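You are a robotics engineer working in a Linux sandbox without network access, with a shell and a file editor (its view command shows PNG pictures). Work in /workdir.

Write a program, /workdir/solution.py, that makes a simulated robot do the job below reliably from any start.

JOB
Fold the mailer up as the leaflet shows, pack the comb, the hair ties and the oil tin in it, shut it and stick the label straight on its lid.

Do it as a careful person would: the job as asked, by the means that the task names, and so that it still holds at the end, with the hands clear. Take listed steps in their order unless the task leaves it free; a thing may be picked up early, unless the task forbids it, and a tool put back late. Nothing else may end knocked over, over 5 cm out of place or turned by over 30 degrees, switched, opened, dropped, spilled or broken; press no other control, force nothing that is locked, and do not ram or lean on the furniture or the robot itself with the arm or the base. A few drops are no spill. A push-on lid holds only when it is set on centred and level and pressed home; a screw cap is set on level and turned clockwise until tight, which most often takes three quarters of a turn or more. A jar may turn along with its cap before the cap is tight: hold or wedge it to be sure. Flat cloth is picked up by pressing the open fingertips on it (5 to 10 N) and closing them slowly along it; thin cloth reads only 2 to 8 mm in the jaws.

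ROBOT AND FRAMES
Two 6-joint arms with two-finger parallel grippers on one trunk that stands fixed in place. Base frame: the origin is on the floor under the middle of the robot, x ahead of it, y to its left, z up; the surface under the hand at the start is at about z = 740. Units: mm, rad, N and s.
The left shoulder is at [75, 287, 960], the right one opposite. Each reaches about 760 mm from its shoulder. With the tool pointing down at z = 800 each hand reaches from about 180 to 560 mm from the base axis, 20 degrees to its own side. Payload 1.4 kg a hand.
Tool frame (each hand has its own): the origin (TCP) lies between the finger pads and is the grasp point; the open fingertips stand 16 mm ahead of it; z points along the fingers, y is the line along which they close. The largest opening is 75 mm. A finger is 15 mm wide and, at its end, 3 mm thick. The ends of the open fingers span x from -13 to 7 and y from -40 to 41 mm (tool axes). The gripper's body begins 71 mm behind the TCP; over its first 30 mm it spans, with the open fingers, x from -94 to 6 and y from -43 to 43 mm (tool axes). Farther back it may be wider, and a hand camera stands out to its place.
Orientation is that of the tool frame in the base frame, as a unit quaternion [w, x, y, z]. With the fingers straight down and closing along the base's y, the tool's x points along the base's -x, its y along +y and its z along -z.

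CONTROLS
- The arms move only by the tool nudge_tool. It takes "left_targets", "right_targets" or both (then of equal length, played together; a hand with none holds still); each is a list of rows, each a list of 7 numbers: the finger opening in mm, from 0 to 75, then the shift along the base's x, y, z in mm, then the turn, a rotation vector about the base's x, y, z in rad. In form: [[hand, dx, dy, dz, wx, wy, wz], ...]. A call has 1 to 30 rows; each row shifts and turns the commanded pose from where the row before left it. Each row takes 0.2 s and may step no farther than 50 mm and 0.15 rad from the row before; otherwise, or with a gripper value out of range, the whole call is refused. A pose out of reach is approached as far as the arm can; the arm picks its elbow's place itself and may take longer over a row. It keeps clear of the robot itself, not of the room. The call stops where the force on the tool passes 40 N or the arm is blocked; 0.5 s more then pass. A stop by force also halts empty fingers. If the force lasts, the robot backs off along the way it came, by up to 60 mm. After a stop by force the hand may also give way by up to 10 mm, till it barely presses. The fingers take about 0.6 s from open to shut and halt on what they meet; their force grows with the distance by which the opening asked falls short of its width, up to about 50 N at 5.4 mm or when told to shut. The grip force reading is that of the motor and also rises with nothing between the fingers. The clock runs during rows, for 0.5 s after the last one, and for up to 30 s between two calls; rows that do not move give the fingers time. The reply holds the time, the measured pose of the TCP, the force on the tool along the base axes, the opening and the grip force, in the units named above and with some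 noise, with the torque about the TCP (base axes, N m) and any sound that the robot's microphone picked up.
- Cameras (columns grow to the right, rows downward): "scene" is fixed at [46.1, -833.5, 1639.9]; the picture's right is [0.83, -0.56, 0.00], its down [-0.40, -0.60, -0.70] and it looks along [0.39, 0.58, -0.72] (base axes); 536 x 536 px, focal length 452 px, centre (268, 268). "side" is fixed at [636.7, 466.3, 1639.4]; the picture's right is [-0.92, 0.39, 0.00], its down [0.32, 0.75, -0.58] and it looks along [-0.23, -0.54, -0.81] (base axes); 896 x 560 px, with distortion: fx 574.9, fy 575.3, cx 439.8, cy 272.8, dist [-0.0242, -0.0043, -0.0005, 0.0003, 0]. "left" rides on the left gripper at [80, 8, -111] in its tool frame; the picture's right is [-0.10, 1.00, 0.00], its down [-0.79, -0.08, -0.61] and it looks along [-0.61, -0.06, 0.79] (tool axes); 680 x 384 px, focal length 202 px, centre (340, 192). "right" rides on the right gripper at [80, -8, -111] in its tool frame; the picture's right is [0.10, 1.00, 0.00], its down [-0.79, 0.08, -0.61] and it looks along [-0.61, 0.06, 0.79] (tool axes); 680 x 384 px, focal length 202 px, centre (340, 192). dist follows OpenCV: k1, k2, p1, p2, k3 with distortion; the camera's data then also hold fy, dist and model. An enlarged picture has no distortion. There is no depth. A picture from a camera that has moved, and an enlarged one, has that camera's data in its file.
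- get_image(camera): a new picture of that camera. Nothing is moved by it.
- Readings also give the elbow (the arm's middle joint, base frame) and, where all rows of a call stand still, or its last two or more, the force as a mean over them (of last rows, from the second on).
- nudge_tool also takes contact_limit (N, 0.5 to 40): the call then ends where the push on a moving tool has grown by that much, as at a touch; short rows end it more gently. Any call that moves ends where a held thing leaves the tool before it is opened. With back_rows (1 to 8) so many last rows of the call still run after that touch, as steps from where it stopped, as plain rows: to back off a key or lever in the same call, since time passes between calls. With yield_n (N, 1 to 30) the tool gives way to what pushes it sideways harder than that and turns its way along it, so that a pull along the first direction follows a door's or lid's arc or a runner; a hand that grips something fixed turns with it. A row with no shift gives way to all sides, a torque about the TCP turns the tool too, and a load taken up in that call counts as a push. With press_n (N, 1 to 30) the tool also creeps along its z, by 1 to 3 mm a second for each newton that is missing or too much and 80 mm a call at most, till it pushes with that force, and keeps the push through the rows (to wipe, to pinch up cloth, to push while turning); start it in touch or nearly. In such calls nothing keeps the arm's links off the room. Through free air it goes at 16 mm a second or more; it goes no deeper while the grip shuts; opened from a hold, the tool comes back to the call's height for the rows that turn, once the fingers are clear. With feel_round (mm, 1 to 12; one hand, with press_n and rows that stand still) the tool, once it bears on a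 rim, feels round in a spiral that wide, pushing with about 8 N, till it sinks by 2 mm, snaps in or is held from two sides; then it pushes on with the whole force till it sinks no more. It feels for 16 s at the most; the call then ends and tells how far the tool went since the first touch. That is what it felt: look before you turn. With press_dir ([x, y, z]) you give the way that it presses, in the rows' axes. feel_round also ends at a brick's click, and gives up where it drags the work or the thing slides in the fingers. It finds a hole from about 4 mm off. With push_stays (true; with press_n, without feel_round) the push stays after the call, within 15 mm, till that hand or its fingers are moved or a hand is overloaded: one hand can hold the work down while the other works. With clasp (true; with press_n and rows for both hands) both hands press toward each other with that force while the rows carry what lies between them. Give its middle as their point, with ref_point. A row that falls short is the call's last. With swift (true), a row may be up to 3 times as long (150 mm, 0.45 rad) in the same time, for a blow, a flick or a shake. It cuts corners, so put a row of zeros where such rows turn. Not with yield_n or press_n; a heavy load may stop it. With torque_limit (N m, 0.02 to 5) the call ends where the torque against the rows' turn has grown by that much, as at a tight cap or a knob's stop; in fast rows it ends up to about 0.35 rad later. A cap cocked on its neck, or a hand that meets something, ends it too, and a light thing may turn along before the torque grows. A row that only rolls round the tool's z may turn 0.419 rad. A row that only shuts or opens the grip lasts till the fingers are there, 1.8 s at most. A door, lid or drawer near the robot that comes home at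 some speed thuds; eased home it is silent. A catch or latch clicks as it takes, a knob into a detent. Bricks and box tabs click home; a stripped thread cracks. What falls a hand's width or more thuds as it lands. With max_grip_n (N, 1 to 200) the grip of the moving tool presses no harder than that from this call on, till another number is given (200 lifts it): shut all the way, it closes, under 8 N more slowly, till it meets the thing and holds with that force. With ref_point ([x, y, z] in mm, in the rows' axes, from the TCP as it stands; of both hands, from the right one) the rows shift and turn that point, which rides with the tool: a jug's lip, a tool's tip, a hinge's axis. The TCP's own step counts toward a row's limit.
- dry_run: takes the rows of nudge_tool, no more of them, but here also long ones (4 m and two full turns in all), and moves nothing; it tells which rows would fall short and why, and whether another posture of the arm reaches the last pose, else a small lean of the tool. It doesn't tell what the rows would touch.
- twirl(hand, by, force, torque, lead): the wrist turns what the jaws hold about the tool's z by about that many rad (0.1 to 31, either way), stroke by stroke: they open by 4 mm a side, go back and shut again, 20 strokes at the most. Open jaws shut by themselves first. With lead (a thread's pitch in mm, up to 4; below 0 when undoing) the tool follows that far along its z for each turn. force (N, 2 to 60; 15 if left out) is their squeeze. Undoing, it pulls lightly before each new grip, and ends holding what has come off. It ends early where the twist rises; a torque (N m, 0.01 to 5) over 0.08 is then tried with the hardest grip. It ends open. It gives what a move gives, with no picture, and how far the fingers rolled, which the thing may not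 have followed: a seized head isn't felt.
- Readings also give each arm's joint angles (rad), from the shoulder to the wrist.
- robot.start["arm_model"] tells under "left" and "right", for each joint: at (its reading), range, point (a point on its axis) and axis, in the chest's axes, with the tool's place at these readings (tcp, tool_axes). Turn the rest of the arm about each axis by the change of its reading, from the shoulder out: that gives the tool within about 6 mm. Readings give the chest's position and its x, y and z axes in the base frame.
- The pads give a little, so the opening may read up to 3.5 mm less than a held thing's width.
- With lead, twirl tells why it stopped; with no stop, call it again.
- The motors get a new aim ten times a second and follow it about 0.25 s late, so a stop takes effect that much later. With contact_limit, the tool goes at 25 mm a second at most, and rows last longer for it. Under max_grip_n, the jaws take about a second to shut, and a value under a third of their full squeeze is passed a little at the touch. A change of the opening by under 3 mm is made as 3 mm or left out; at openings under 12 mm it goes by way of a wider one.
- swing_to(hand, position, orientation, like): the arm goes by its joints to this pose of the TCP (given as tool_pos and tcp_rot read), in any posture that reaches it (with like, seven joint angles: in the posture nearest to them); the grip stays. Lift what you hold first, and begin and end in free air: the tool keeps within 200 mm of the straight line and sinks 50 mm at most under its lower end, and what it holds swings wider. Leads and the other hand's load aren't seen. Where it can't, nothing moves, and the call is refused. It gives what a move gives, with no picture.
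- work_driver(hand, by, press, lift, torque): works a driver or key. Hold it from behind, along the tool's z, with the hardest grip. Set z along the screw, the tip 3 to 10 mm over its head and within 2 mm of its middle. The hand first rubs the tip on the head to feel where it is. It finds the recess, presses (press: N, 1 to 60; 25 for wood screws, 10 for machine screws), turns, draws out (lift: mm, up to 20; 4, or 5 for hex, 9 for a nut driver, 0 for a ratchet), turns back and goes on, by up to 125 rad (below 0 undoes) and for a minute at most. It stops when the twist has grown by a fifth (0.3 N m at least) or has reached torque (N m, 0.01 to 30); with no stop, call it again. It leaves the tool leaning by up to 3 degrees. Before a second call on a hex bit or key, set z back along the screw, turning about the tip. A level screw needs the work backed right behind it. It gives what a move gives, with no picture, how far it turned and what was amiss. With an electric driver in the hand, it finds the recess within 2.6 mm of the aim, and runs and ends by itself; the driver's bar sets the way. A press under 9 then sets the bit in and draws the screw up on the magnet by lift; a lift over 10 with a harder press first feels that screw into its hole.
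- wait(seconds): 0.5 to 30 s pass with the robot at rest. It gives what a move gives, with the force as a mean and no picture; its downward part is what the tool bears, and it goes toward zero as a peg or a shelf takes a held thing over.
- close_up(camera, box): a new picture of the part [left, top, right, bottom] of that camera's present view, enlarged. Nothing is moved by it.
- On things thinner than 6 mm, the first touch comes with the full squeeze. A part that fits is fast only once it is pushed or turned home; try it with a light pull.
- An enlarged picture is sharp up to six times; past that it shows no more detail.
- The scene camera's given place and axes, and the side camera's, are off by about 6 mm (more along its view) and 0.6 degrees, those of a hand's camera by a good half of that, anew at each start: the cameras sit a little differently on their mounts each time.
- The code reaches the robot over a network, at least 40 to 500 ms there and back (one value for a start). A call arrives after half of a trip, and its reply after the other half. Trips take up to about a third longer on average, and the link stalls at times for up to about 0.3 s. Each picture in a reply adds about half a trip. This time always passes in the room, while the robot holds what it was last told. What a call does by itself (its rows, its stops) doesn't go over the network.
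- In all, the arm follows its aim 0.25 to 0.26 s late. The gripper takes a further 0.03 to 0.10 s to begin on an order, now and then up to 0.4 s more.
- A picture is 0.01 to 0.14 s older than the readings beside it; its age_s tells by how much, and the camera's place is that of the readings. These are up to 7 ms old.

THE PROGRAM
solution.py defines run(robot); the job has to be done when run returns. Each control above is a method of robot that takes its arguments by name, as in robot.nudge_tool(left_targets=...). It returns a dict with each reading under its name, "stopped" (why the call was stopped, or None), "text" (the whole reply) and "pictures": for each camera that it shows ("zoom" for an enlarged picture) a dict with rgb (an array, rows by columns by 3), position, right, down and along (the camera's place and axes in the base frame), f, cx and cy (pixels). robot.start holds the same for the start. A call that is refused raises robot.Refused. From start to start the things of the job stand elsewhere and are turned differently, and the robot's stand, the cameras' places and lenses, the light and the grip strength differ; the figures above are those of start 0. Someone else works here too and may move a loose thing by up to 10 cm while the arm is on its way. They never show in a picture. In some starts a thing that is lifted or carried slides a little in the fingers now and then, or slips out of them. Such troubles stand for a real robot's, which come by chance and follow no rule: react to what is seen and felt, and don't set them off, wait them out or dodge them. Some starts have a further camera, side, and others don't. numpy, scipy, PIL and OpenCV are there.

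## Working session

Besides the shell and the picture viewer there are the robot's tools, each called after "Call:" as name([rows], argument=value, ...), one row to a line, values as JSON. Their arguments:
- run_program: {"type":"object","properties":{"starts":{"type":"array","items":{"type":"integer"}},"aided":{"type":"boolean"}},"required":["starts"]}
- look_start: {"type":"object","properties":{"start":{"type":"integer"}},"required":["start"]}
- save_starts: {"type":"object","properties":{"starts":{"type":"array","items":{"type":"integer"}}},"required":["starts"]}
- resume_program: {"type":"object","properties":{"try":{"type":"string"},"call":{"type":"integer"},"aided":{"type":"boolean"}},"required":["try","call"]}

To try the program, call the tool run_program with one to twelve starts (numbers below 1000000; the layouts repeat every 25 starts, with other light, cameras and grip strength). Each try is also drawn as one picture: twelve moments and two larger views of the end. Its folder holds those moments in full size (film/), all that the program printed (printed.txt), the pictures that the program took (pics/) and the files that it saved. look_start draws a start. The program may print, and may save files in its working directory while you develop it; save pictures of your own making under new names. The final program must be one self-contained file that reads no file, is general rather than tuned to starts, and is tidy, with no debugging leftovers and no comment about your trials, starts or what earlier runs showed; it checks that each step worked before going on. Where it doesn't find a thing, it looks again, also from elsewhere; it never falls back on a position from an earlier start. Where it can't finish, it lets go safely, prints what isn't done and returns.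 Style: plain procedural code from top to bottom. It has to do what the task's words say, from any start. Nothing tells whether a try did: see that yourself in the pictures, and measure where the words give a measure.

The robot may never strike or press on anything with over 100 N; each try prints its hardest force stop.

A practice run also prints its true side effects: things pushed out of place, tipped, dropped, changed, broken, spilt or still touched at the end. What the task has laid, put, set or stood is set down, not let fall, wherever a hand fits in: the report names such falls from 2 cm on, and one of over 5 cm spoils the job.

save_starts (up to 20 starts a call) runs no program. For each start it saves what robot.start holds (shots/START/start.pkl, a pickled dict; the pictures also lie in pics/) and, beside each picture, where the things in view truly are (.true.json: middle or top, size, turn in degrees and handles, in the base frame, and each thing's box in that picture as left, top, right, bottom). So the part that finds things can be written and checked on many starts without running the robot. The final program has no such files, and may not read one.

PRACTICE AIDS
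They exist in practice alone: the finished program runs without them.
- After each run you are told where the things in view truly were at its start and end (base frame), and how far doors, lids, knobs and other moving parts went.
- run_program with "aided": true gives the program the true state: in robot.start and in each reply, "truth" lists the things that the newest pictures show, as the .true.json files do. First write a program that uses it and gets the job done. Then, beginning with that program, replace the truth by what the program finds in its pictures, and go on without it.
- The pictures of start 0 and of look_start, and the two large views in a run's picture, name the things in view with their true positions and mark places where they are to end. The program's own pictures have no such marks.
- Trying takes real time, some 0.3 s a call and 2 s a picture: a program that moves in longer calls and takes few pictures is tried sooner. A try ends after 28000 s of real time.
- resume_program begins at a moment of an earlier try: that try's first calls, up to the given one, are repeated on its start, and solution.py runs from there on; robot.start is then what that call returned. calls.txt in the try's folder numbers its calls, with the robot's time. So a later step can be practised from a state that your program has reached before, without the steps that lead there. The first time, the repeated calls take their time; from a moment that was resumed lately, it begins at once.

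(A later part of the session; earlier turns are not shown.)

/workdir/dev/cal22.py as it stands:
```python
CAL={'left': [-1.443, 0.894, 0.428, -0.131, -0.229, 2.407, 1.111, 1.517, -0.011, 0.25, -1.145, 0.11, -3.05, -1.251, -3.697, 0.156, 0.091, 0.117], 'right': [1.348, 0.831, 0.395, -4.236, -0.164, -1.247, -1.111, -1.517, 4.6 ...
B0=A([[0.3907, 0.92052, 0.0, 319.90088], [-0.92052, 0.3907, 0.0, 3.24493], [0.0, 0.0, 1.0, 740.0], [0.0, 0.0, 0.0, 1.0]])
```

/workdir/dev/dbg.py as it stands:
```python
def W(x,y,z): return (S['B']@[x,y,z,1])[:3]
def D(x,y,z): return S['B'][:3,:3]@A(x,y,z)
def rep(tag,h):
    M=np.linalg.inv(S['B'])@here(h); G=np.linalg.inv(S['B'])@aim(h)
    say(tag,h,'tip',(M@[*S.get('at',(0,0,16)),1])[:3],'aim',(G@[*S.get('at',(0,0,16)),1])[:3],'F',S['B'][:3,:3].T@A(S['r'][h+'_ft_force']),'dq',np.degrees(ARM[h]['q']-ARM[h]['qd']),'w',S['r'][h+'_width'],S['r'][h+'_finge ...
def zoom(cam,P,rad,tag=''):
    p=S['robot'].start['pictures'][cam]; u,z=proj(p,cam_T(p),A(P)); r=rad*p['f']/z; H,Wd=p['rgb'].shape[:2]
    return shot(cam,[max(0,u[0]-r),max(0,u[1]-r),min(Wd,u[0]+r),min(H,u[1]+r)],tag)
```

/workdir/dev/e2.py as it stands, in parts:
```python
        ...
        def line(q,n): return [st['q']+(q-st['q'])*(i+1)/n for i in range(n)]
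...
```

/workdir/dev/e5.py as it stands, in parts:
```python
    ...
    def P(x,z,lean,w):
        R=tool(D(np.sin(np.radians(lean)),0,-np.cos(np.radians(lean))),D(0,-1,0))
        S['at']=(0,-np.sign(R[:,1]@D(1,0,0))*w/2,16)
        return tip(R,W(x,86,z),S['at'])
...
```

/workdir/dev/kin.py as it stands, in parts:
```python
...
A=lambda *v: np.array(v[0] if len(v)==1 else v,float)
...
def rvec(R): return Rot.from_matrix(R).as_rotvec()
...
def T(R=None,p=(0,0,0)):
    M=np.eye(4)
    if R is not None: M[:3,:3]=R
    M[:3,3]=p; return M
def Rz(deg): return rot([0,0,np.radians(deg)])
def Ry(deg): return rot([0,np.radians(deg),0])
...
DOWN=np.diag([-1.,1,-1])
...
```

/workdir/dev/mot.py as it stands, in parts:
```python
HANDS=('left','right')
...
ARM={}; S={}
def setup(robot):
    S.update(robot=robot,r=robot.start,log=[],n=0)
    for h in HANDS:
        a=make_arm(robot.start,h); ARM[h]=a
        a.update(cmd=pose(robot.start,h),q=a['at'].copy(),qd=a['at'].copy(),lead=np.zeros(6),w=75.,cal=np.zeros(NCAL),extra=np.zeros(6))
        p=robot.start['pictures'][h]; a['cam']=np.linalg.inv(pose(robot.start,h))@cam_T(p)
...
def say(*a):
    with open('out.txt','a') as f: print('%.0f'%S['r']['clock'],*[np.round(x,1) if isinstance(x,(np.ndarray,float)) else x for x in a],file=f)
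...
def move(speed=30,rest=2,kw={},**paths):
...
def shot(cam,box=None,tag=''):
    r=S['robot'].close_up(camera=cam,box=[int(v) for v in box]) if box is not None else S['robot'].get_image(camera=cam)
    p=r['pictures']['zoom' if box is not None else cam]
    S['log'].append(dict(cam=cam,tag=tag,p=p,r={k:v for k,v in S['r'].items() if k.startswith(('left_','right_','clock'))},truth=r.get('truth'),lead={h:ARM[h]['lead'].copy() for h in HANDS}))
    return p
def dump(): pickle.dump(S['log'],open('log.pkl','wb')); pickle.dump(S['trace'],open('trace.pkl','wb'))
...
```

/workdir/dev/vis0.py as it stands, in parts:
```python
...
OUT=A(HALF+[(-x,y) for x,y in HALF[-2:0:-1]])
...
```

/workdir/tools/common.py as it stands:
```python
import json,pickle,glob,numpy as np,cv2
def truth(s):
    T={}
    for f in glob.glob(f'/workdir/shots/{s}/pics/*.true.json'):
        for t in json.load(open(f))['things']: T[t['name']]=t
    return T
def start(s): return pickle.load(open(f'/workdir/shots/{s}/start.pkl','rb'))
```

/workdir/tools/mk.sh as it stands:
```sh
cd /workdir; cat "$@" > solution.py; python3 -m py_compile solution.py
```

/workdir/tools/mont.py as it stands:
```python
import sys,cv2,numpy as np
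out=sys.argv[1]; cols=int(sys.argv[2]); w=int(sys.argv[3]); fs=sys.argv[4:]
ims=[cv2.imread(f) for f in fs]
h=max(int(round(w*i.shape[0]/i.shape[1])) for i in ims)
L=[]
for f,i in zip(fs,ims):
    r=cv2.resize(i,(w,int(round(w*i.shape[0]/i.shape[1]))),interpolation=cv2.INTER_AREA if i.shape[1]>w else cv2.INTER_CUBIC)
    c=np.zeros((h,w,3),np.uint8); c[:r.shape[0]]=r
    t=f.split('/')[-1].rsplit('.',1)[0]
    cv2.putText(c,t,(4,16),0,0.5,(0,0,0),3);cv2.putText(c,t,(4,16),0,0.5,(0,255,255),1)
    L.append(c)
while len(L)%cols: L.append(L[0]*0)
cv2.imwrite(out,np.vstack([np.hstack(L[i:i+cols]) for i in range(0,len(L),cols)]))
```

Call:
run_program(starts=[22], aided=true)

```text
start 22: the program ran to its end; ended at 171 s after 37 calls; force stops 0; side effects: kit box is still touched; picture: runs/019_start22/film.png
truly, at the start (base frame, mm): mailer middle [313.0, -4.0, 741.0], turned -68.0 degrees; comb middle [619.0, 320.0, 748.0], turned 14.0 degrees; mailer inside top [317.0, -2.0, 743.0], turned -68.0 degrees; hair ties middle [435.0, 397.0, 748.0], turned 43.0 degrees; oil tin middle [360.0, 240.0, 749.0], turned -49.0 degrees; label middle [412.0, -304.0, 815.0], turned -96.0 degrees; mailer front wall middle [228.0, -37.0, 741.0], turned to 0.0 degrees (shut 90.0, open 0.0); mailer left inner wall middle [239.0, 184.0, 741.0], turned to 0.0 degrees (shut 90.0, open 0.0); mailer left back ear middle [352.0, 142.0, 741.0], turned to 0.0 degrees (shut 90.0, open 0.0); mailer left wall top middle [252.0, 152.0, 741.0], turned to 0.0 degrees (shut 90.0, open 0.0); mailer right front ear middle [274.0, -149.0, 741.0], turned to -0.0 degrees (shut 90.0, open 0.0); mailer left outer wall middle [265.0, 118.0, 741.0], turned to -0.0 degrees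 (shut 90.0, open 0.0); mailer left front ear middle [185.0, 76.0, 741.0], turned to -0.0 degrees (shut 90.0, open 0.0); mailer right outer wall middle [362.0, -125.0, 741.0], turned to -0.0 degrees (shut 90.0, open 0.0); mailer left lid wing middle [442.0, 167.0, 741.0], turned to 0.0 degrees (shut 90.0, open 0.0); mailer back wall middle [399.0, 30.0, 741.0], turned to -0.0 degrees (shut 90.0, open 0.0)
truly, at the end (base frame, mm): mailer middle [315.0, -3.0, 741.0], turned -68.0 degrees; comb middle [619.0, 320.0, 748.0], turned 14.0 degrees; mailer inside top [319.0, -2.0, 743.0], turned -68.0 degrees; hair ties middle [435.0, 397.0, 748.0], turned 43.0 degrees; oil tin middle [360.0, 240.0, 749.0], turned -49.0 degrees; label middle [412.0, -304.0, 815.0], turned -96.0 degrees; mailer left outer wall middle [265.0, 118.0, 742.0], turned to 0.0 degrees (shut 90.0, open 0.0); mailer right back ear middle [435.0, -59.0, 768.0], turned to 85.9 degrees (shut 90.0, open 0.0); mailer right wall top middle [378.0, -158.0, 742.0], turned to -0.0 degrees (shut 90.0, open 0.0); mailer right inner wall middle [392.0, -190.0, 742.0], turned to -0.0 degrees (shut 90.0, open 0.0); mailer left wall top middle [251.0, 151.0, 742.0], turned to -0.0 degrees (shut 90.0, open 0.0); mailer right outer wall middle [365.0, -125.0, 742.0], turned to 0.0 degrees (shut 90.0, open 0.0); mailer left back ear middle [352.0, 143.0, 742.0], turned to 0.0 degrees (shut 90.0, open 0.0); mailer left front ear middle [185.0, 74.0, 742.0], turned to 0.1 degrees (shut 90.0, open 0.0); mailer back wall middle [400.0, 31.0, 741.0], turned to 0.0 degrees (shut 90.0, open 0.0); mailer front wall middle [230.0, -38.0, 742.0], turned to 0.1 degrees (shut 90.0, open 0.0)
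truly, parts that move: mailer front wall turns from 90 (shut) to 0 (open) degrees: 0 at the start, 0 to 0.1 on the way, 0.1 at the end; mailer left inner wall turns from 90 (shut) to 0 (open) degrees: 0 at the start, 0 to 0 on the way, 0 at the end; mailer left back ear turns from 90 (shut) to 0 (open) degrees: 0 at the start, 0 to 0 on the way, 0 at the end; mailer left wall top turns from 90 (shut) to 0 (open) degrees: 0 at the start, 0 to 0 on the way, -0 at the end; mailer right front ear turns from 90 (shut) to 0 (open) degrees: -0 at the start, -0 to 0.2 on the way, 0.2 at the end; mailer left outer wall turns from 90 (shut) to 0 (open) degrees: -0 at the start, -0 to -0 on the way, 0 at the end; mailer left front ear turns from 90 (shut) to 0 (open) degrees: -0 at the start, -0 to 0.1 on the way, 0.1 at the end; mailer right outer wall turns from 90 (shut) to 0 (open) degrees: -0 at the start, -0 to 0.2 on the way, 0 at the end
```

```bash
cd /workdir; d=$(ls -d runs/* | tail -1); cat $d/out.txt | sed 's/dq \[[^]]*\]//' | cut -c1-200
```

```text
6 down right tip [85.4 84.8  1.9] aim [ 86.1  85.9 -14. ] F [ 0.1 -2.3  9.1]  w 70.0 0.1 {}
14 shut right tip [86.2 85.4  1.8] aim [ 86.1  85.9 -14. ] F [ 0.6 -2.3 10.7]  w 57.8 4.5 {'right lid wing': 0.1}
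17 lift right tip [93.4 86.7  3. ] aim [ 92.1  86.  -14. ] F [ 2.1 -5.2  6.9]  w 45.9 5.2 {'right back ear': 28.3, 'right outer wall': 0.2, 'right lid wing': 0.1}
19 unload right tip [93.9 87.2  5.5] aim [92. 86.  3.] F [-0.   0.2 -1.2]  w 29.0 0.0 {'right back ear': 8.5, 'right outer wall': 0.1, 'right lid wing': 0.1}
21 open right tip [95.2 88.1  9.2] aim [92. 86.  3.] F [ 0.9 -0.7 -1.2]  w 75.1 0.0 {'right back ear': 8.5, 'right outer wall': 0.1, 'right lid wing': 0.1, 'right front ear': 0.2}
24 up right tip [97.3 87.1 61.9] aim [92. 86. 60.] F [ 0.   0.  -1.6]  w 75.1 0.1 {'right back ear': 8.5, 'right outer wall': 0.1, 'right lid wing': 0.1, 'right front ear': 0.2}
34 wait right tip [96.8 88.9 64.1] aim [92. 86. 60.] F [ 0.7  0.2 -0.6]  w 75.1 0.0 {'right back ear': 8.5, 'right outer wall': 0.1, 'right lid wing': 0.1, 'right front ear': 0.2}
46 under right tip [144.3  86.    2.2] aim [140.  86.   2.] F [ 3.4  4.1 -0.2]  w 0.0 0.1 {'right back ear': 8.5, 'left front ear': 0.1, 'right lid wing': 0.1}
48 bend right tip [138.7  86.   19. ] aim [131.1  86.   18.9] F [ 4.4  3.9 -0.7]  w 0.0 0.2 {'right back ear': 26.1, 'left front ear': 0.1, 'right lid wing': 0.1}
51 free right tip [143.7  87.2   3.3] aim [134.9  86.    5.5] F [ 0.1 -5.9  1.5]  w 0.0 0.0 {'right back ear': 10.9, 'left front ear': 0.1, 'right lid wing': 0.1}
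53 bend right tip [133.   86.5  27.8] aim [125.3  86.   27.7] F [2.7 3.4 0.1]  w 0.0 0.0 {'right back ear': 38.1, 'left front ear': 0.1, 'right lid wing': 0.1}
56 free right tip [139.5  87.3   2.6] aim [134.9  86.    5.5] F [-0.8 -4.4  1. ]  w 0.0 0.0 {'right back ear': 16.7, 'right lid wing': 0.1, 'left front ear': 0.1}
59 bend right tip [122.   85.9  30.9] aim [117.5  85.9  34.7] F [ 2.7  5.1 -1.6]  w 0.0 0.0 {'right back ear': 50.7, 'left front ear': 0.1, 'right lid wing': 0.1}
62 free right tip [137.   85.6   5.4] aim [134.4  86.    8.9] F [-2.2 -3.6  0.5]  w 0.0 0.1 {'right back ear': 23.9, 'right lid wing': 0.1, 'left front ear': 0.1}
65 bend right tip [113.5  86.9  37.2] aim [108.2  85.9  39.4] F [ 2.9  4.2 -0.6]  w 0.0 0.0 {'right back ear': 63.3, 'left front ear': 0.1, 'right lid wing': 0.1, 'front wall': 0.1}
68 free right tip [132.2  84.8  17.1] aim [131.2  86.   18.9] F [-2.6 -4.8  1.4]  w 0.0 0.0 {'right back ear': 36.4, 'left front ear': 0.1, 'right lid wing': 0.1}
71 bend right tip [103.   87.1  40. ] aim [97.9 85.9 41.6] F [ 3.9  4.6 -0.9]  w 0.0 0.0 {'right back ear': 77.2, 'left front ear': 0.1, 'right lid wing': 0.1, 'front wall': 0.1}
75 free right tip [127.   85.6  25.5] aim [125.5  86.   27.6] F [-1.8 -4.9  0.3]  w 0.0 0.0 {'right back ear': 45.5, 'left front ear': 0.1, 'right lid wing': 0.1}
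78 bend right tip [92.7 87.  39.5] aim [87.5 85.9 41. ] F [ 2.6  4.1 -1.4]  w 0.0 0.1 {'right back ear': 92.4, 'left front ear': 0.1, 'right lid wing': 0.1, 'front wall': 0.1}
81 free right tip [118.5  86.9  33.5] aim [117.7  86.   34.6] F [-1.7 -5.3  0.6]  w 0.0 0.0 {'right back ear': 58.6, 'left front ear': 0.1, 'right lid wing': 0.1}
84 bend right tip [81.2 87.3 38.5] aim [77.5 85.9 37.7] F [ 2.6  3.7 -1.2]  w 0.0 0.2 {'right back ear': 109.3, 'left front ear': 0.1, 'right lid wing': 0.1, 'front wall': 0.1}
87 free right tip [110.1  86.7  37.3] aim [108.3  86.1  39.3] F [-1.8 -4.3  0.6]  w 0.0 0.1 {'right back ear': 71.4, 'left front ear': 0.1, 'right lid wing': 0.1, 'front wall': 0.1}
90 bend right tip [70.6 87.4 34.8] aim [68.8 85.9 32. ] F [1.5 2.1 0.7]  w 0.0 0.0 {'right back ear': 123.9, 'left front ear': 0.1, 'right lid wing': 0.1, 'front wall': 0.1}
93 free right tip [98.7 86.4 40.1] aim [98.1 86.1 41.4] F [-0.6 -5.2  1.2]  w 0.0 0.1 {'right back ear': 87.9, 'left front ear': 0.1, 'right lid wing': 0.1, 'front wall': 0.1}
97 bend right tip [61.7 86.8 27. ] aim [61.8 85.9 24.1] F [-0.6 -0.8  2.2]  w 0.0 0.0 {'right back ear': 140.9, 'left front ear': 0.1, 'right lid wing': 0.1, 'front wall': 0.1}
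100 free right tip [87.3 87.6 40.6] aim [87.6 86.1 40.9] F [-0.5 -3.5  0.9]  w 0.0 0.1 {'right back ear': 103.9, 'left front ear': 0.1, 'right lid wing': 0.1, 'front wall': 0.1}
103 bend right tip [55.9 86.5 18. ] aim [57.1 85.9 14.8] F [-0.1 -0.3  1.8]  w 0.0 0.0 {'right back ear': 157.6, 'left front ear': 0.1, 'right lid wing': 0.1, 'front wall': 0.1}
106 free right tip [78.2 87.6 39.3] aim [77.6 86.1 37.6] F [-0.6 -0.3 -1.5]  w 0.0 0.1 {'right back ear': 116.4, 'left front ear': 0.1, 'right lid wing': 0.1, 'front wall': 0.1}
109 free right tip [165.7  86.6  20.5] aim [165.  86.  20.] F [-1.8 -4.2  0.7]  w 0.0 0.1 {'right back ear': 86.0, 'left front ear': 0.1, 'front wall': 0.1}
130 wait right tip [165.9  87.4  20. ] aim [165.  86.  20.] F [-1.4 -3.3  0.5]  w 0.0 0.1 {'right back ear': 85.9, 'left front ear': 0.1, 'front wall': 0.1}
150 wait right tip [167.1  87.4  19.3] aim [165.  86.  20.] F [-1.4 -2.3  0.8]  w 0.0 0.2 {'right back ear': 85.9, 'left front ear': 0.1, 'front wall': 0.1}
171 wait right tip [167.2  87.8  18.9] aim [165.  86.  20.] F [-0.8 -2.9  0. ]  w 0.0 0.0 {'right back ear': 85.9, 'left front ear': 0.1, 'front wall': 0.1}
```

```bash
cd /workdir
cat > tools/lay.py <<'E'
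import sys; sys.path.insert(0,'tools')
from common import *
exec(open('dev/kin.py').read()); exec(open('dev/vis0.py').read())
def px(P,s): P=np.asarray(P,float); return np.int32(np.stack([(650-P[...,1])*s,(950-P[...,0])*s],-1))
def rect(c,yaw,a,b,off=(0,0)): return (A([(-a,-b),(a,-b),(a,b),(-a,b)])/2+off)@Rz(yaw)[:2,:2].T+c[:2]
big=np.full((950,1300,3),255,np.uint8); ims=[]
for s in range(25):
    t=truth(s); im=np.full((285,390,3),255,np.uint8)
    for I,k in((im,.3),(big,1)):
        m=t['mailer']; 
        if I is im: cv2.polylines(I,[px(OUT@Rz(m['yaw'])[:2,:2].T+m['centre'][:2],k)],True,(180,100,255))
        for n,c in(('comb',(0,200,220)),('hair ties',(160,160,0)),('oil tin',(0,0,160))):
            if n in t: cv2.polylines(I,[px(rect(A(t[n]['centre']),t[n]['yaw'],*t[n]['size'][:2]),k)],True,c)
        if 'label' in t:
            l=t['label']; cv2.polylines(I,[px(rect(A(l['centre']),l['yaw'],120,118,(0,43)),k)],True,(0,0,0)); cv2.polylines(I,[px(rect(A(l['centre']),l['yaw'],60,80),k)],True,(120,120,120))
            if I is big: cv2.putText(I,str(s),tuple(map(int,px(l['centre'][:2],1))),0,.5,(255,0,0))
        cv2.line(I,tuple(map(int,px((150,-400),k))),tuple(map(int,px((150,400),k))),(0,0,0))
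    cv2.putText(im,str(s),(5,20),0,.6,(0,0,0)); cv2.rectangle(im,(0,0),(389,284),(200,200,200)); ims.append(im)
    print(s,t['mailer']['centre'][:2],t['mailer']['yaw'],t.get('label',{}).get('centre'),t.get('label',{}).get('yaw'))
for x in range(0,950,100): cv2.line(big,tuple(map(int,px((x,-650),1))),tuple(map(int,px((x,650),1))),(220,220,220)); cv2.putText(big,str(x),tuple(map(int,px((x,640),1))),0,.4,(0,0,0))
for y in range(-600,650,100): cv2.line(big,tuple(map(int,px((0,y),1))),tuple(map(int,px((950,y),1))),(220,220,220)); cv2.putText(big,str(y),tuple(map(int,px((20,y),1))),0,.4,(0,0,0))
cv2.imwrite('view/a.png',np.vstack([np.hstack(ims[i:i+5]) for i in range(0,25,5)])); cv2.imwrite('view/b.png',big)
E
python3 tools/lay.py
```

```text
0 [277.0, -119.0] -109.0 [472.0, -350.0, 815.0] -115.0
1 [413.0, -140.0] -100.0 [590.0, -444.0, 815.0] -73.0
2 [301.0, -119.0] -90.0 [447.0, -387.0, 815.0] -57.0
3 [345.0, -126.0] -61.0 [529.0, -373.0, 815.0] -83.0
4 [357.0, -96.0] -108.0 [526.0, -399.0, 815.0] -72.0
5 [359.0, -80.0] -79.0 [570.0, -483.0, 815.0] -78.0
6 [291.0, -47.0] -75.0 [375.0, -365.0, 815.0] -63.0
7 [293.0, 45.0] -60.0 [438.0, -253.0, 815.0] -118.0
8 [292.0, -73.0] -53.0 [487.0, -290.0, 815.0] -102.0
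9 [404.0, -16.0] 54.0 [373.0, -297.0, 815.0] -101.0
10 [402.0, -47.0] -71.0 [477.0, -351.0, 815.0] -95.0
11 [388.0, 136.0] -50.0 [729.0, 24.0, 815.0] -41.0
12 [279.0, 59.0] -102.0 [524.0, -231.0, 815.0] -83.0
13 [308.0, 137.0] -122.0 [506.0, -213.0, 815.0] -126.0
14 [306.0, -66.0] -80.0 [482.0, -284.0, 815.0] -115.0
15 [361.0, -56.0] -88.0 [603.0, -332.0, 815.0] -82.0
16 [338.0, -103.0] -83.0 [379.0, -437.0, 815.0] -67.0
17 [250.0, -3.0] -86.0 [502.0, -307.0, 815.0] -88.0
18 [262.0, -7.0] -96.0 [468.0, -241.0, 815.0] -98.0
19 [327.0, -105.0] -90.0 [491.0, -329.0, 815.0] -103.0
20 [285.0, -35.0] -71.0 [554.0, -376.0, 815.0] -77.0
21 [316.0, -50.0] -116.0 [344.0, -419.0, 815.0] -76.0
22 [313.0, -4.0] -68.0 [412.0, -304.0, 815.0] -96.0
23 [361.0, 25.0] -91.0 [629.0, -253.0, 815.0] -55.0
24 [494.0, 80.0] 149.0 [554.0, -303.0, 815.0] -91.0
```

View /workdir/view/a.png

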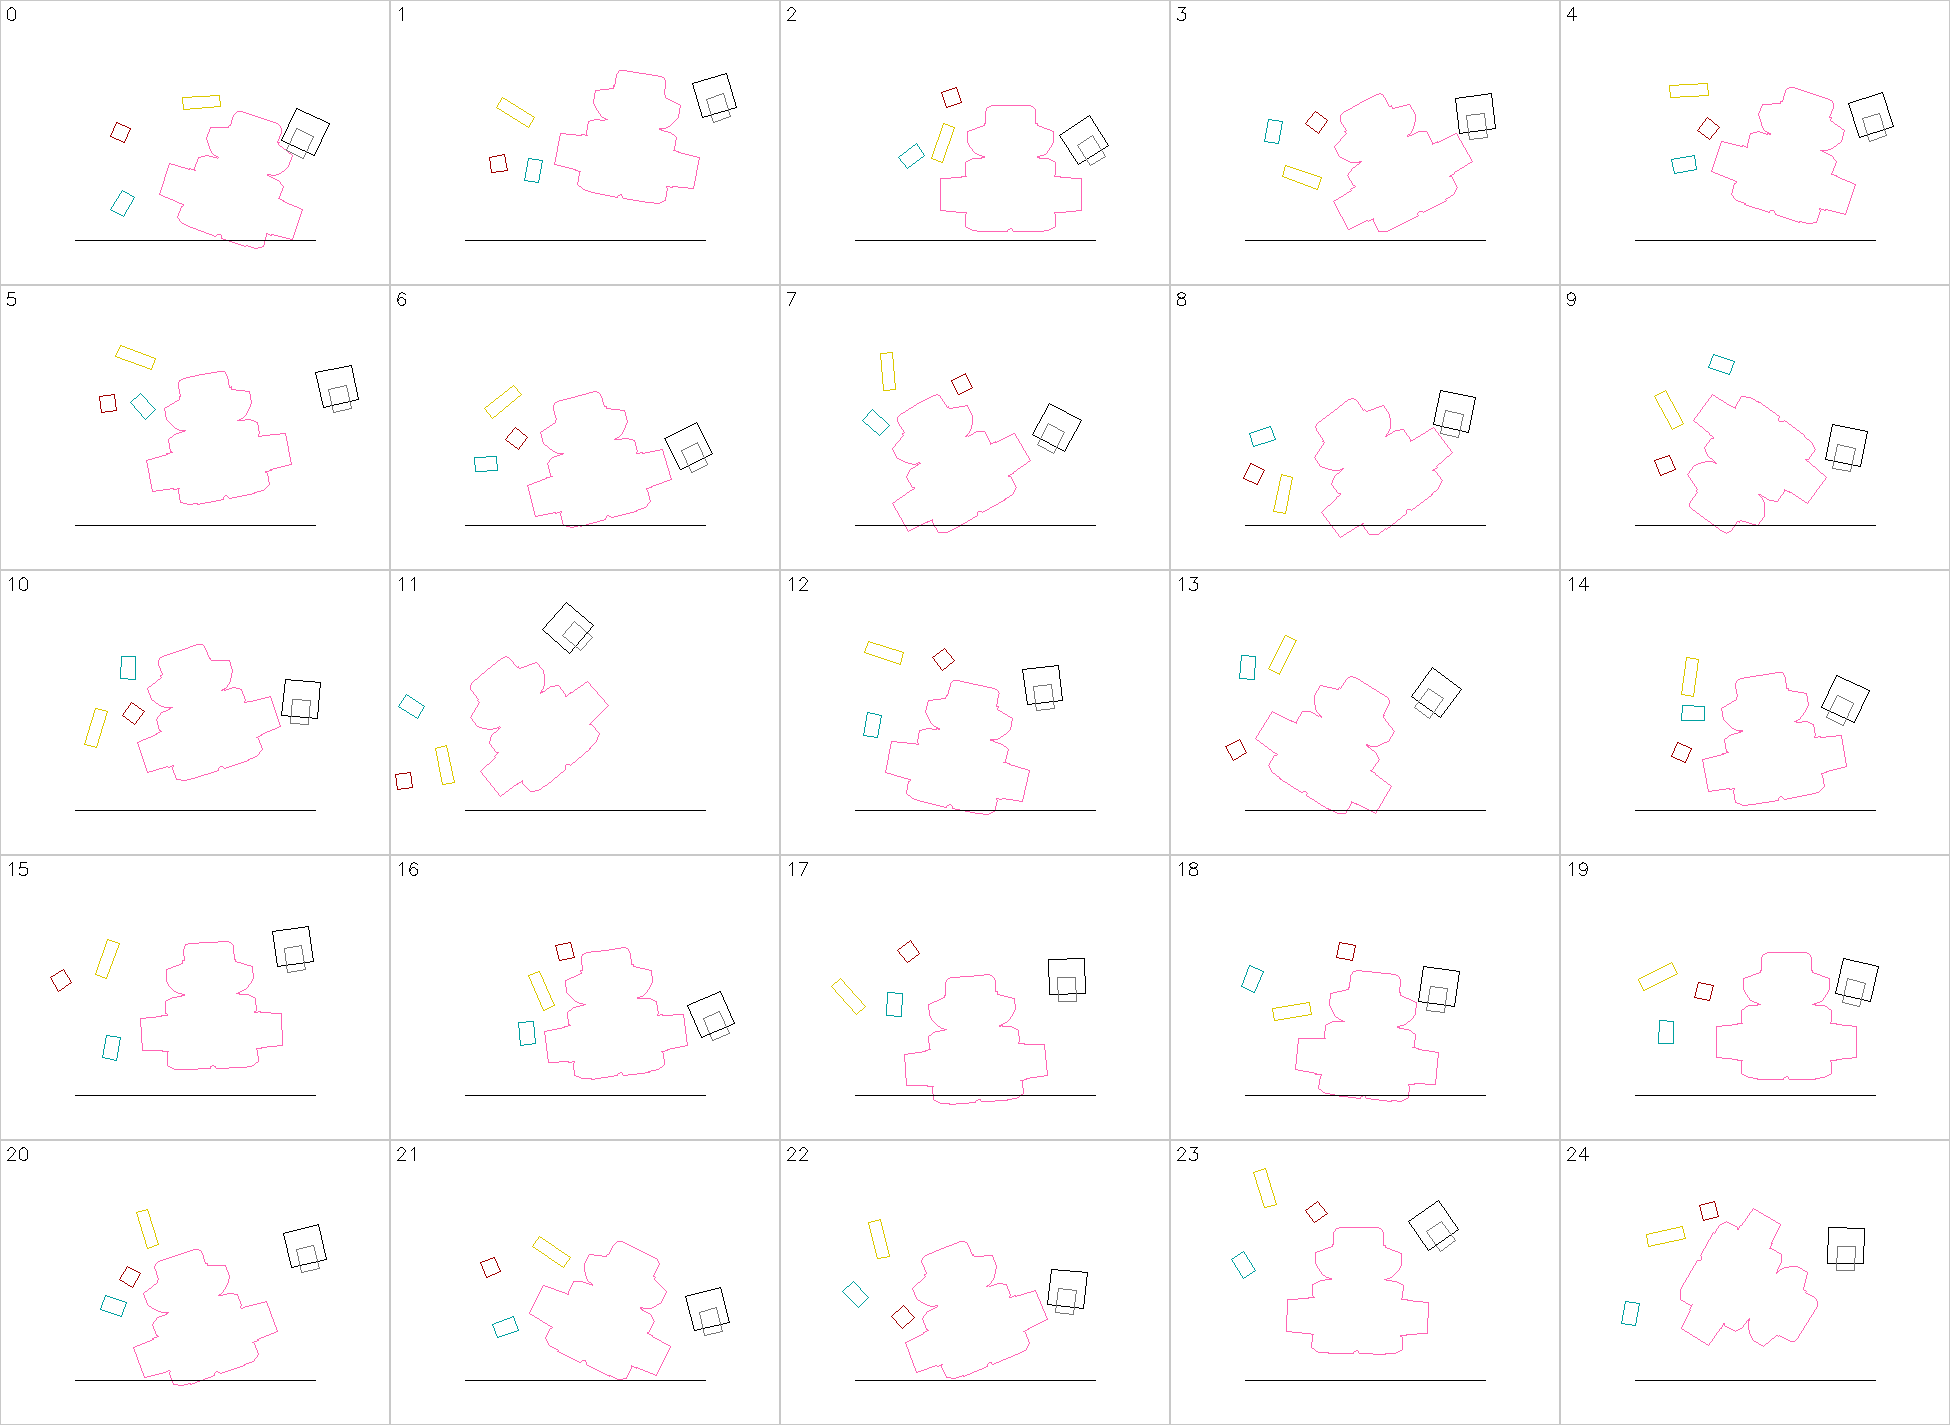

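View /workdir/view/b.png

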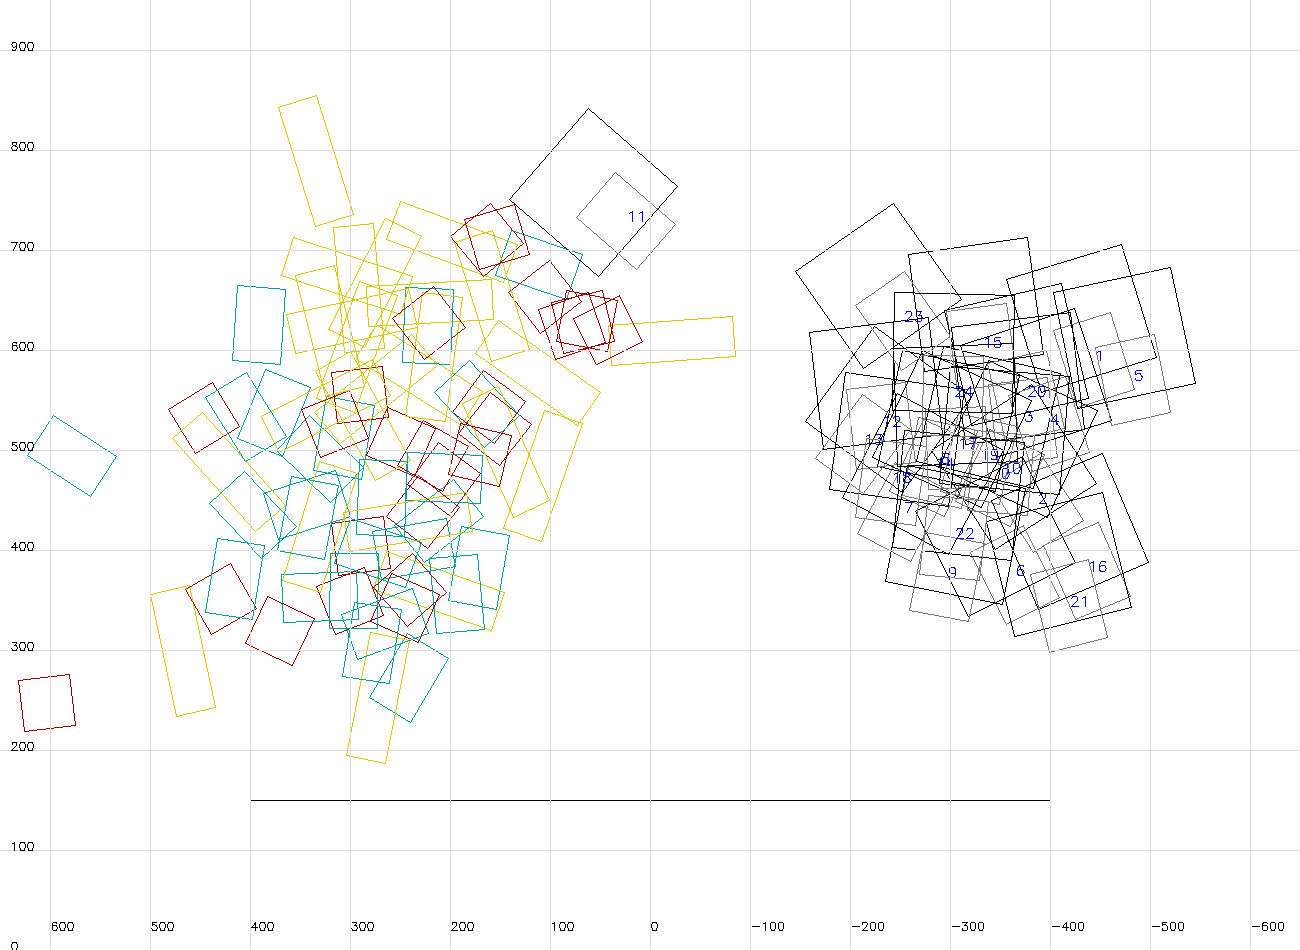

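```bash
cd /workdir
cat > dev/e6.py <<'E'
def run(robot):
    setup(robot); S['B']=B0
    for h in HANDS: ARM[h]['w']=0
    def dry(h,G,tag):
        c=ARM[h]['cmd']; d=G[:3,3]-c[:3,3]; v=rvec(G[:3,:3]@c[:3,:3].T); n=30
        t=robot.dry_run(**{h+'_targets':[[0,*(d/n),*(v/n)]]*n})['text']; say(tag,c[:3,3],d/n,t[:330])
    move(left=T(DOWN,(300,420,980)))
    h='right'
    for z in (760,800,840,880,920,960):
        move(right=T(DOWN,(300,-100,z)),rest=1); dry(h,T(DOWN,(60,-100,z)),'cam first')
    R=Rz(135)@DOWN
    for z in (960,920,880,840,800,760):
        move(right=T(R,(300,-60,z)),rest=1); dry(h,T(R,(60,-60,z)),'cam away')
    move(right=T(DOWN,(350,-150,900)),left=T(Rz(-90)@Ry(-80)@DOWN,(350,250,980)),rest=5); shot('left'); shot('scene'); shot('side')
    move(right=T(Rz(90)@DOWN,(350,-150,900)),rest=5); shot('left'); shot('scene'); shot('side')
    dump()
E
sh tools/mk.sh dev/kin.py dev/vis0.py dev/mot.py dev/cal22.py dev/dbg.py dev/e6.py; python3 -c "import mujoco; print(mujoco.__version__)"
```

```text
3.10.0
```

Call:
run_program(starts=[22])

```text
start 22: the program ran to its end; ended at 38 s after 33 calls; force stops 0; side effects: none; picture: runs/020_start22/film.png
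truly, at the start (base frame, mm): mailer middle [313.0, -4.0, 741.0], turned -68.0 degrees; comb middle [619.0, 320.0, 748.0], turned 14.0 degrees; mailer inside top [317.0, -2.0, 743.0], turned -68.0 degrees; hair ties middle [435.0, 397.0, 748.0], turned 43.0 degrees; oil tin middle [360.0, 240.0, 749.0], turned -49.0 degrees; label middle [412.0, -304.0, 815.0], turned -96.0 degrees; mailer front wall middle [228.0, -37.0, 741.0], turned to 0.0 degrees (shut 90.0, open 0.0); mailer left inner wall middle [239.0, 184.0, 741.0], turned to 0.0 degrees (shut 90.0, open 0.0); mailer left back ear middle [352.0, 142.0, 741.0], turned to 0.0 degrees (shut 90.0, open 0.0); mailer left wall top middle [252.0, 152.0, 741.0], turned to 0.0 degrees (shut 90.0, open 0.0); mailer right front ear middle [274.0, -149.0, 741.0], turned to -0.0 degrees (shut 90.0, open 0.0); mailer left outer wall middle [265.0, 118.0, 741.0], turned to -0.0 degrees (shut 90.0, open 0.0); mailer left front ear middle [185.0, 76.0, 741.0], turned to -0.0 degrees (shut 90.0, open 0.0); mailer right outer wall middle [362.0, -125.0, 741.0], turned to -0.0 degrees (shut 90.0, open 0.0); mailer left lid wing middle [442.0, 167.0, 741.0], turned to 0.0 degrees (shut 90.0, open 0.0); mailer back wall middle [399.0, 30.0, 741.0], turned to -0.0 degrees (shut 90.0, open 0.0)
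truly, at the end (base frame, mm): mailer middle [313.0, -3.0, 742.0], turned -68.0 degrees; comb middle [619.0, 320.0, 748.0], turned 14.0 degrees; mailer inside top [317.0, -2.0, 743.0], turned -68.0 degrees; hair ties middle [435.0, 397.0, 748.0], turned 43.0 degrees; oil tin middle [360.0, 240.0, 749.0], turned -49.0 degrees; label middle [412.0, -304.0, 815.0], turned -96.0 degrees; mailer right outer wall middle [362.0, -125.0, 742.0], turned to 0.0 degrees (shut 90.0, open 0.0); mailer right wall top middle [375.0, -159.0, 742.0], turned to -0.0 degrees (shut 90.0, open 0.0); mailer right inner wall middle [388.0, -191.0, 742.0], turned to -0.0 degrees (shut 90.0, open 0.0); mailer right front ear middle [274.0, -149.0, 742.0], turned to 0.0 degrees (shut 90.0, open 0.0); mailer right back ear middle [442.0, -83.0, 742.0], turned to 0.0 degrees (shut 90.0, open 0.0); mailer front wall middle [229.0, -37.0, 742.0], turned to 0.0 degrees (shut 90.0, open 0.0); mailer left lid wing middle [442.0, 167.0, 741.0], turned to -0.0 degrees (shut 90.0, open 0.0); label feeder middle [454.0, -308.0, 777.0], turned -96.0 degrees; mailer back wall middle [399.0, 30.0, 742.0], turned to -0.0 degrees (shut 90.0, open 0.0); mailer left back ear middle [352.0, 142.0, 742.0], turned to -0.0 degrees (shut 90.0, open 0.0)
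truly, parts that move: mailer front wall turns from 90 (shut) to 0 (open) degrees: 0 at the start, 0 to 0 on the way, 0 at the end; mailer left inner wall turns from 90 (shut) to 0 (open) degrees: 0 at the start, 0 to 0 on the way, 0 at the end; mailer left back ear turns from 90 (shut) to 0 (open) degrees: 0 at the start, 0 to 0 on the way, -0 at the end; mailer left wall top turns from 90 (shut) to 0 (open) degrees: 0 at the start, 0 to 0 on the way, 0 at the end; mailer right front ear turns from 90 (shut) to 0 (open) degrees: -0 at the start, -0 to -0 on the way, 0 at the end; mailer left outer wall turns from 90 (shut) to 0 (open) degrees: -0 at the start, -0 to -0 on the way, -0 at the end; mailer left front ear turns from 90 (shut) to 0 (open) degrees: -0 at the start, -0 to -0 on the way, -0 at the end; mailer right outer wall turns from 90 (shut) to 0 (open) degrees: -0 at the start, -0 to -0 on the way, 0 at the end
```

```bash
cd /workdir; d=$(ls -d runs/* | tail -1); cat $d/out.txt | cut -c1-330; ls $d/pics/*.png
```

```text
5 cam first [ 295.9 -102.8  752.9] [-7.9  0.1  0.2] right hand would fall short: row 17, 18, 19, 20, 21, 22, 23, 24, 25, 26, 27, 28, 29, 30 (row 17: the arm would meet the robot's body; short by 8.0 mm and 0.0 rad; no clear posture reaches the last pose from here)
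6 cam first [305.9 -95.9 810.5] [-8.2 -0.1 -0.3] right hand would fall short: row 17, 18, 19, 20, 21, 22, 23, 24, 25, 26, 27, 28, 29, 30 (row 17: the arm would meet the robot's body; short by 5.0 mm and 0.0 rad; no clear posture reaches the last pose from here)
8 cam first [304.9 -96.6 850.8] [-8.2 -0.1 -0.4] right hand would fall short: row 17, 18, 19, 20, 21, 22, 23, 24, 25, 26, 27, 28, 29, 30 (row 17: the arm would meet the robot's body; short by 6.0 mm and 0.0 rad; no clear posture reaches the last pose from here)
9 cam first [303.8 -97.4 891.1] [-8.1 -0.1 -0.4] every row is in reach
11 cam first [302.6 -98.2 931.3] [-8.1 -0.1 -0.4] every row is in reach
12 cam first [301.2 -99.1 971.4] [-8.  -0.  -0.4] every row is in reach
17 cam away [297.4 -57.3 963.4] [-7.9 -0.1 -0.1] right hand would fall short: row 30 (row 30: the arm would meet the robot's body; short by 5.0 mm and 0.0 rad; no clear posture reaches the last pose from here; it does with the tool turned by [-0.192, 0.192, 0.0] rad about the base axes)
19 cam away [296.7 -58.3 911.2] [-7.9 -0.1  0.3] right hand would fall short: row 30 (row 30: the arm would meet the robot's body; short by 5.0 mm and 0.0 rad; no clear posture reaches the last pose from here; it does with the tool turned by [-0.192, 0.192, 0.0] rad about the base axes)
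21 cam away [296.1 -59.1 871.3] [-7.9 -0.   0.3] right hand would fall short: row 30 (row 30: the arm would meet the robot's body; short by 7.0 mm and 0.0 rad; no clear posture reaches the last pose from here; it does with the tool turned by [-0.192, 0.192, 0.0] rad about the base axes)
22 cam away [295.5 -59.8 831.5] [-7.9 -0.   0.3] right hand would fall short: row 13, 14, 15, 16, 17, 18, 19, 20, 21, 22, 23, 24, 25, 26, 27, 28, 29, 30 (row 13: the arm would meet the robot's body; short by 5.0 mm and 0.0 rad; no clear posture reaches the last pose from here)
24 cam away [295.  -60.5 791.8] [-7.8  0.   0.3] right hand would fall short: row 7, 8, 9, 10, 11, 12, 13, 14, 15, 16, 17, 18, 19, 20, 21, 22, 23, 24, 25, 26, 27, 28, 29, 30 (row 7: the arm would meet the robot's body; short by 5.0 mm and 0.0 rad; no clear posture reaches the last pose from here)
25 cam away [294.6 -61.1 752. ] [-7.8  0.   0.3] right hand would fall short: row 6, 7, 8, 9, 10, 11, 12, 13, 14, 15, 16, 17, 18, 19, 20, 21, 22, 23, 24, 25, 26, 27, 28, 29, 30 (row 6: the arm would meet the robot's body; short by 8.0 mm and 0.0 rad; no clear posture reaches the last pose from here)
25 IK short left 90.5 [350. 250. 980.] [ -20.7   30.4   96.3   85.7   18.8 -115.7]
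runs/020_start22/pics/000_left.png
runs/020_start22/pics/000_right.png
runs/020_start22/pics/000_scene.png
runs/020_start22/pics/000_side.png
runs/020_start22/pics/032_left.png
runs/020_start22/pics/033_scene.png
runs/020_start22/pics/034_side.png
runs/020_start22/pics/037_left.png
runs/020_start22/pics/038_scene.png
runs/020_start22/pics/039_side.png
```

```bash
cd /workdir; d=$(ls -d runs/* | tail -1); python3 tools/mont.py view/a.png 2 900 $d/pics/032_left.png $d/pics/037_left.png $d/pics/034_side.png $d/pics/039_side.png
```

```text
(no output)
```

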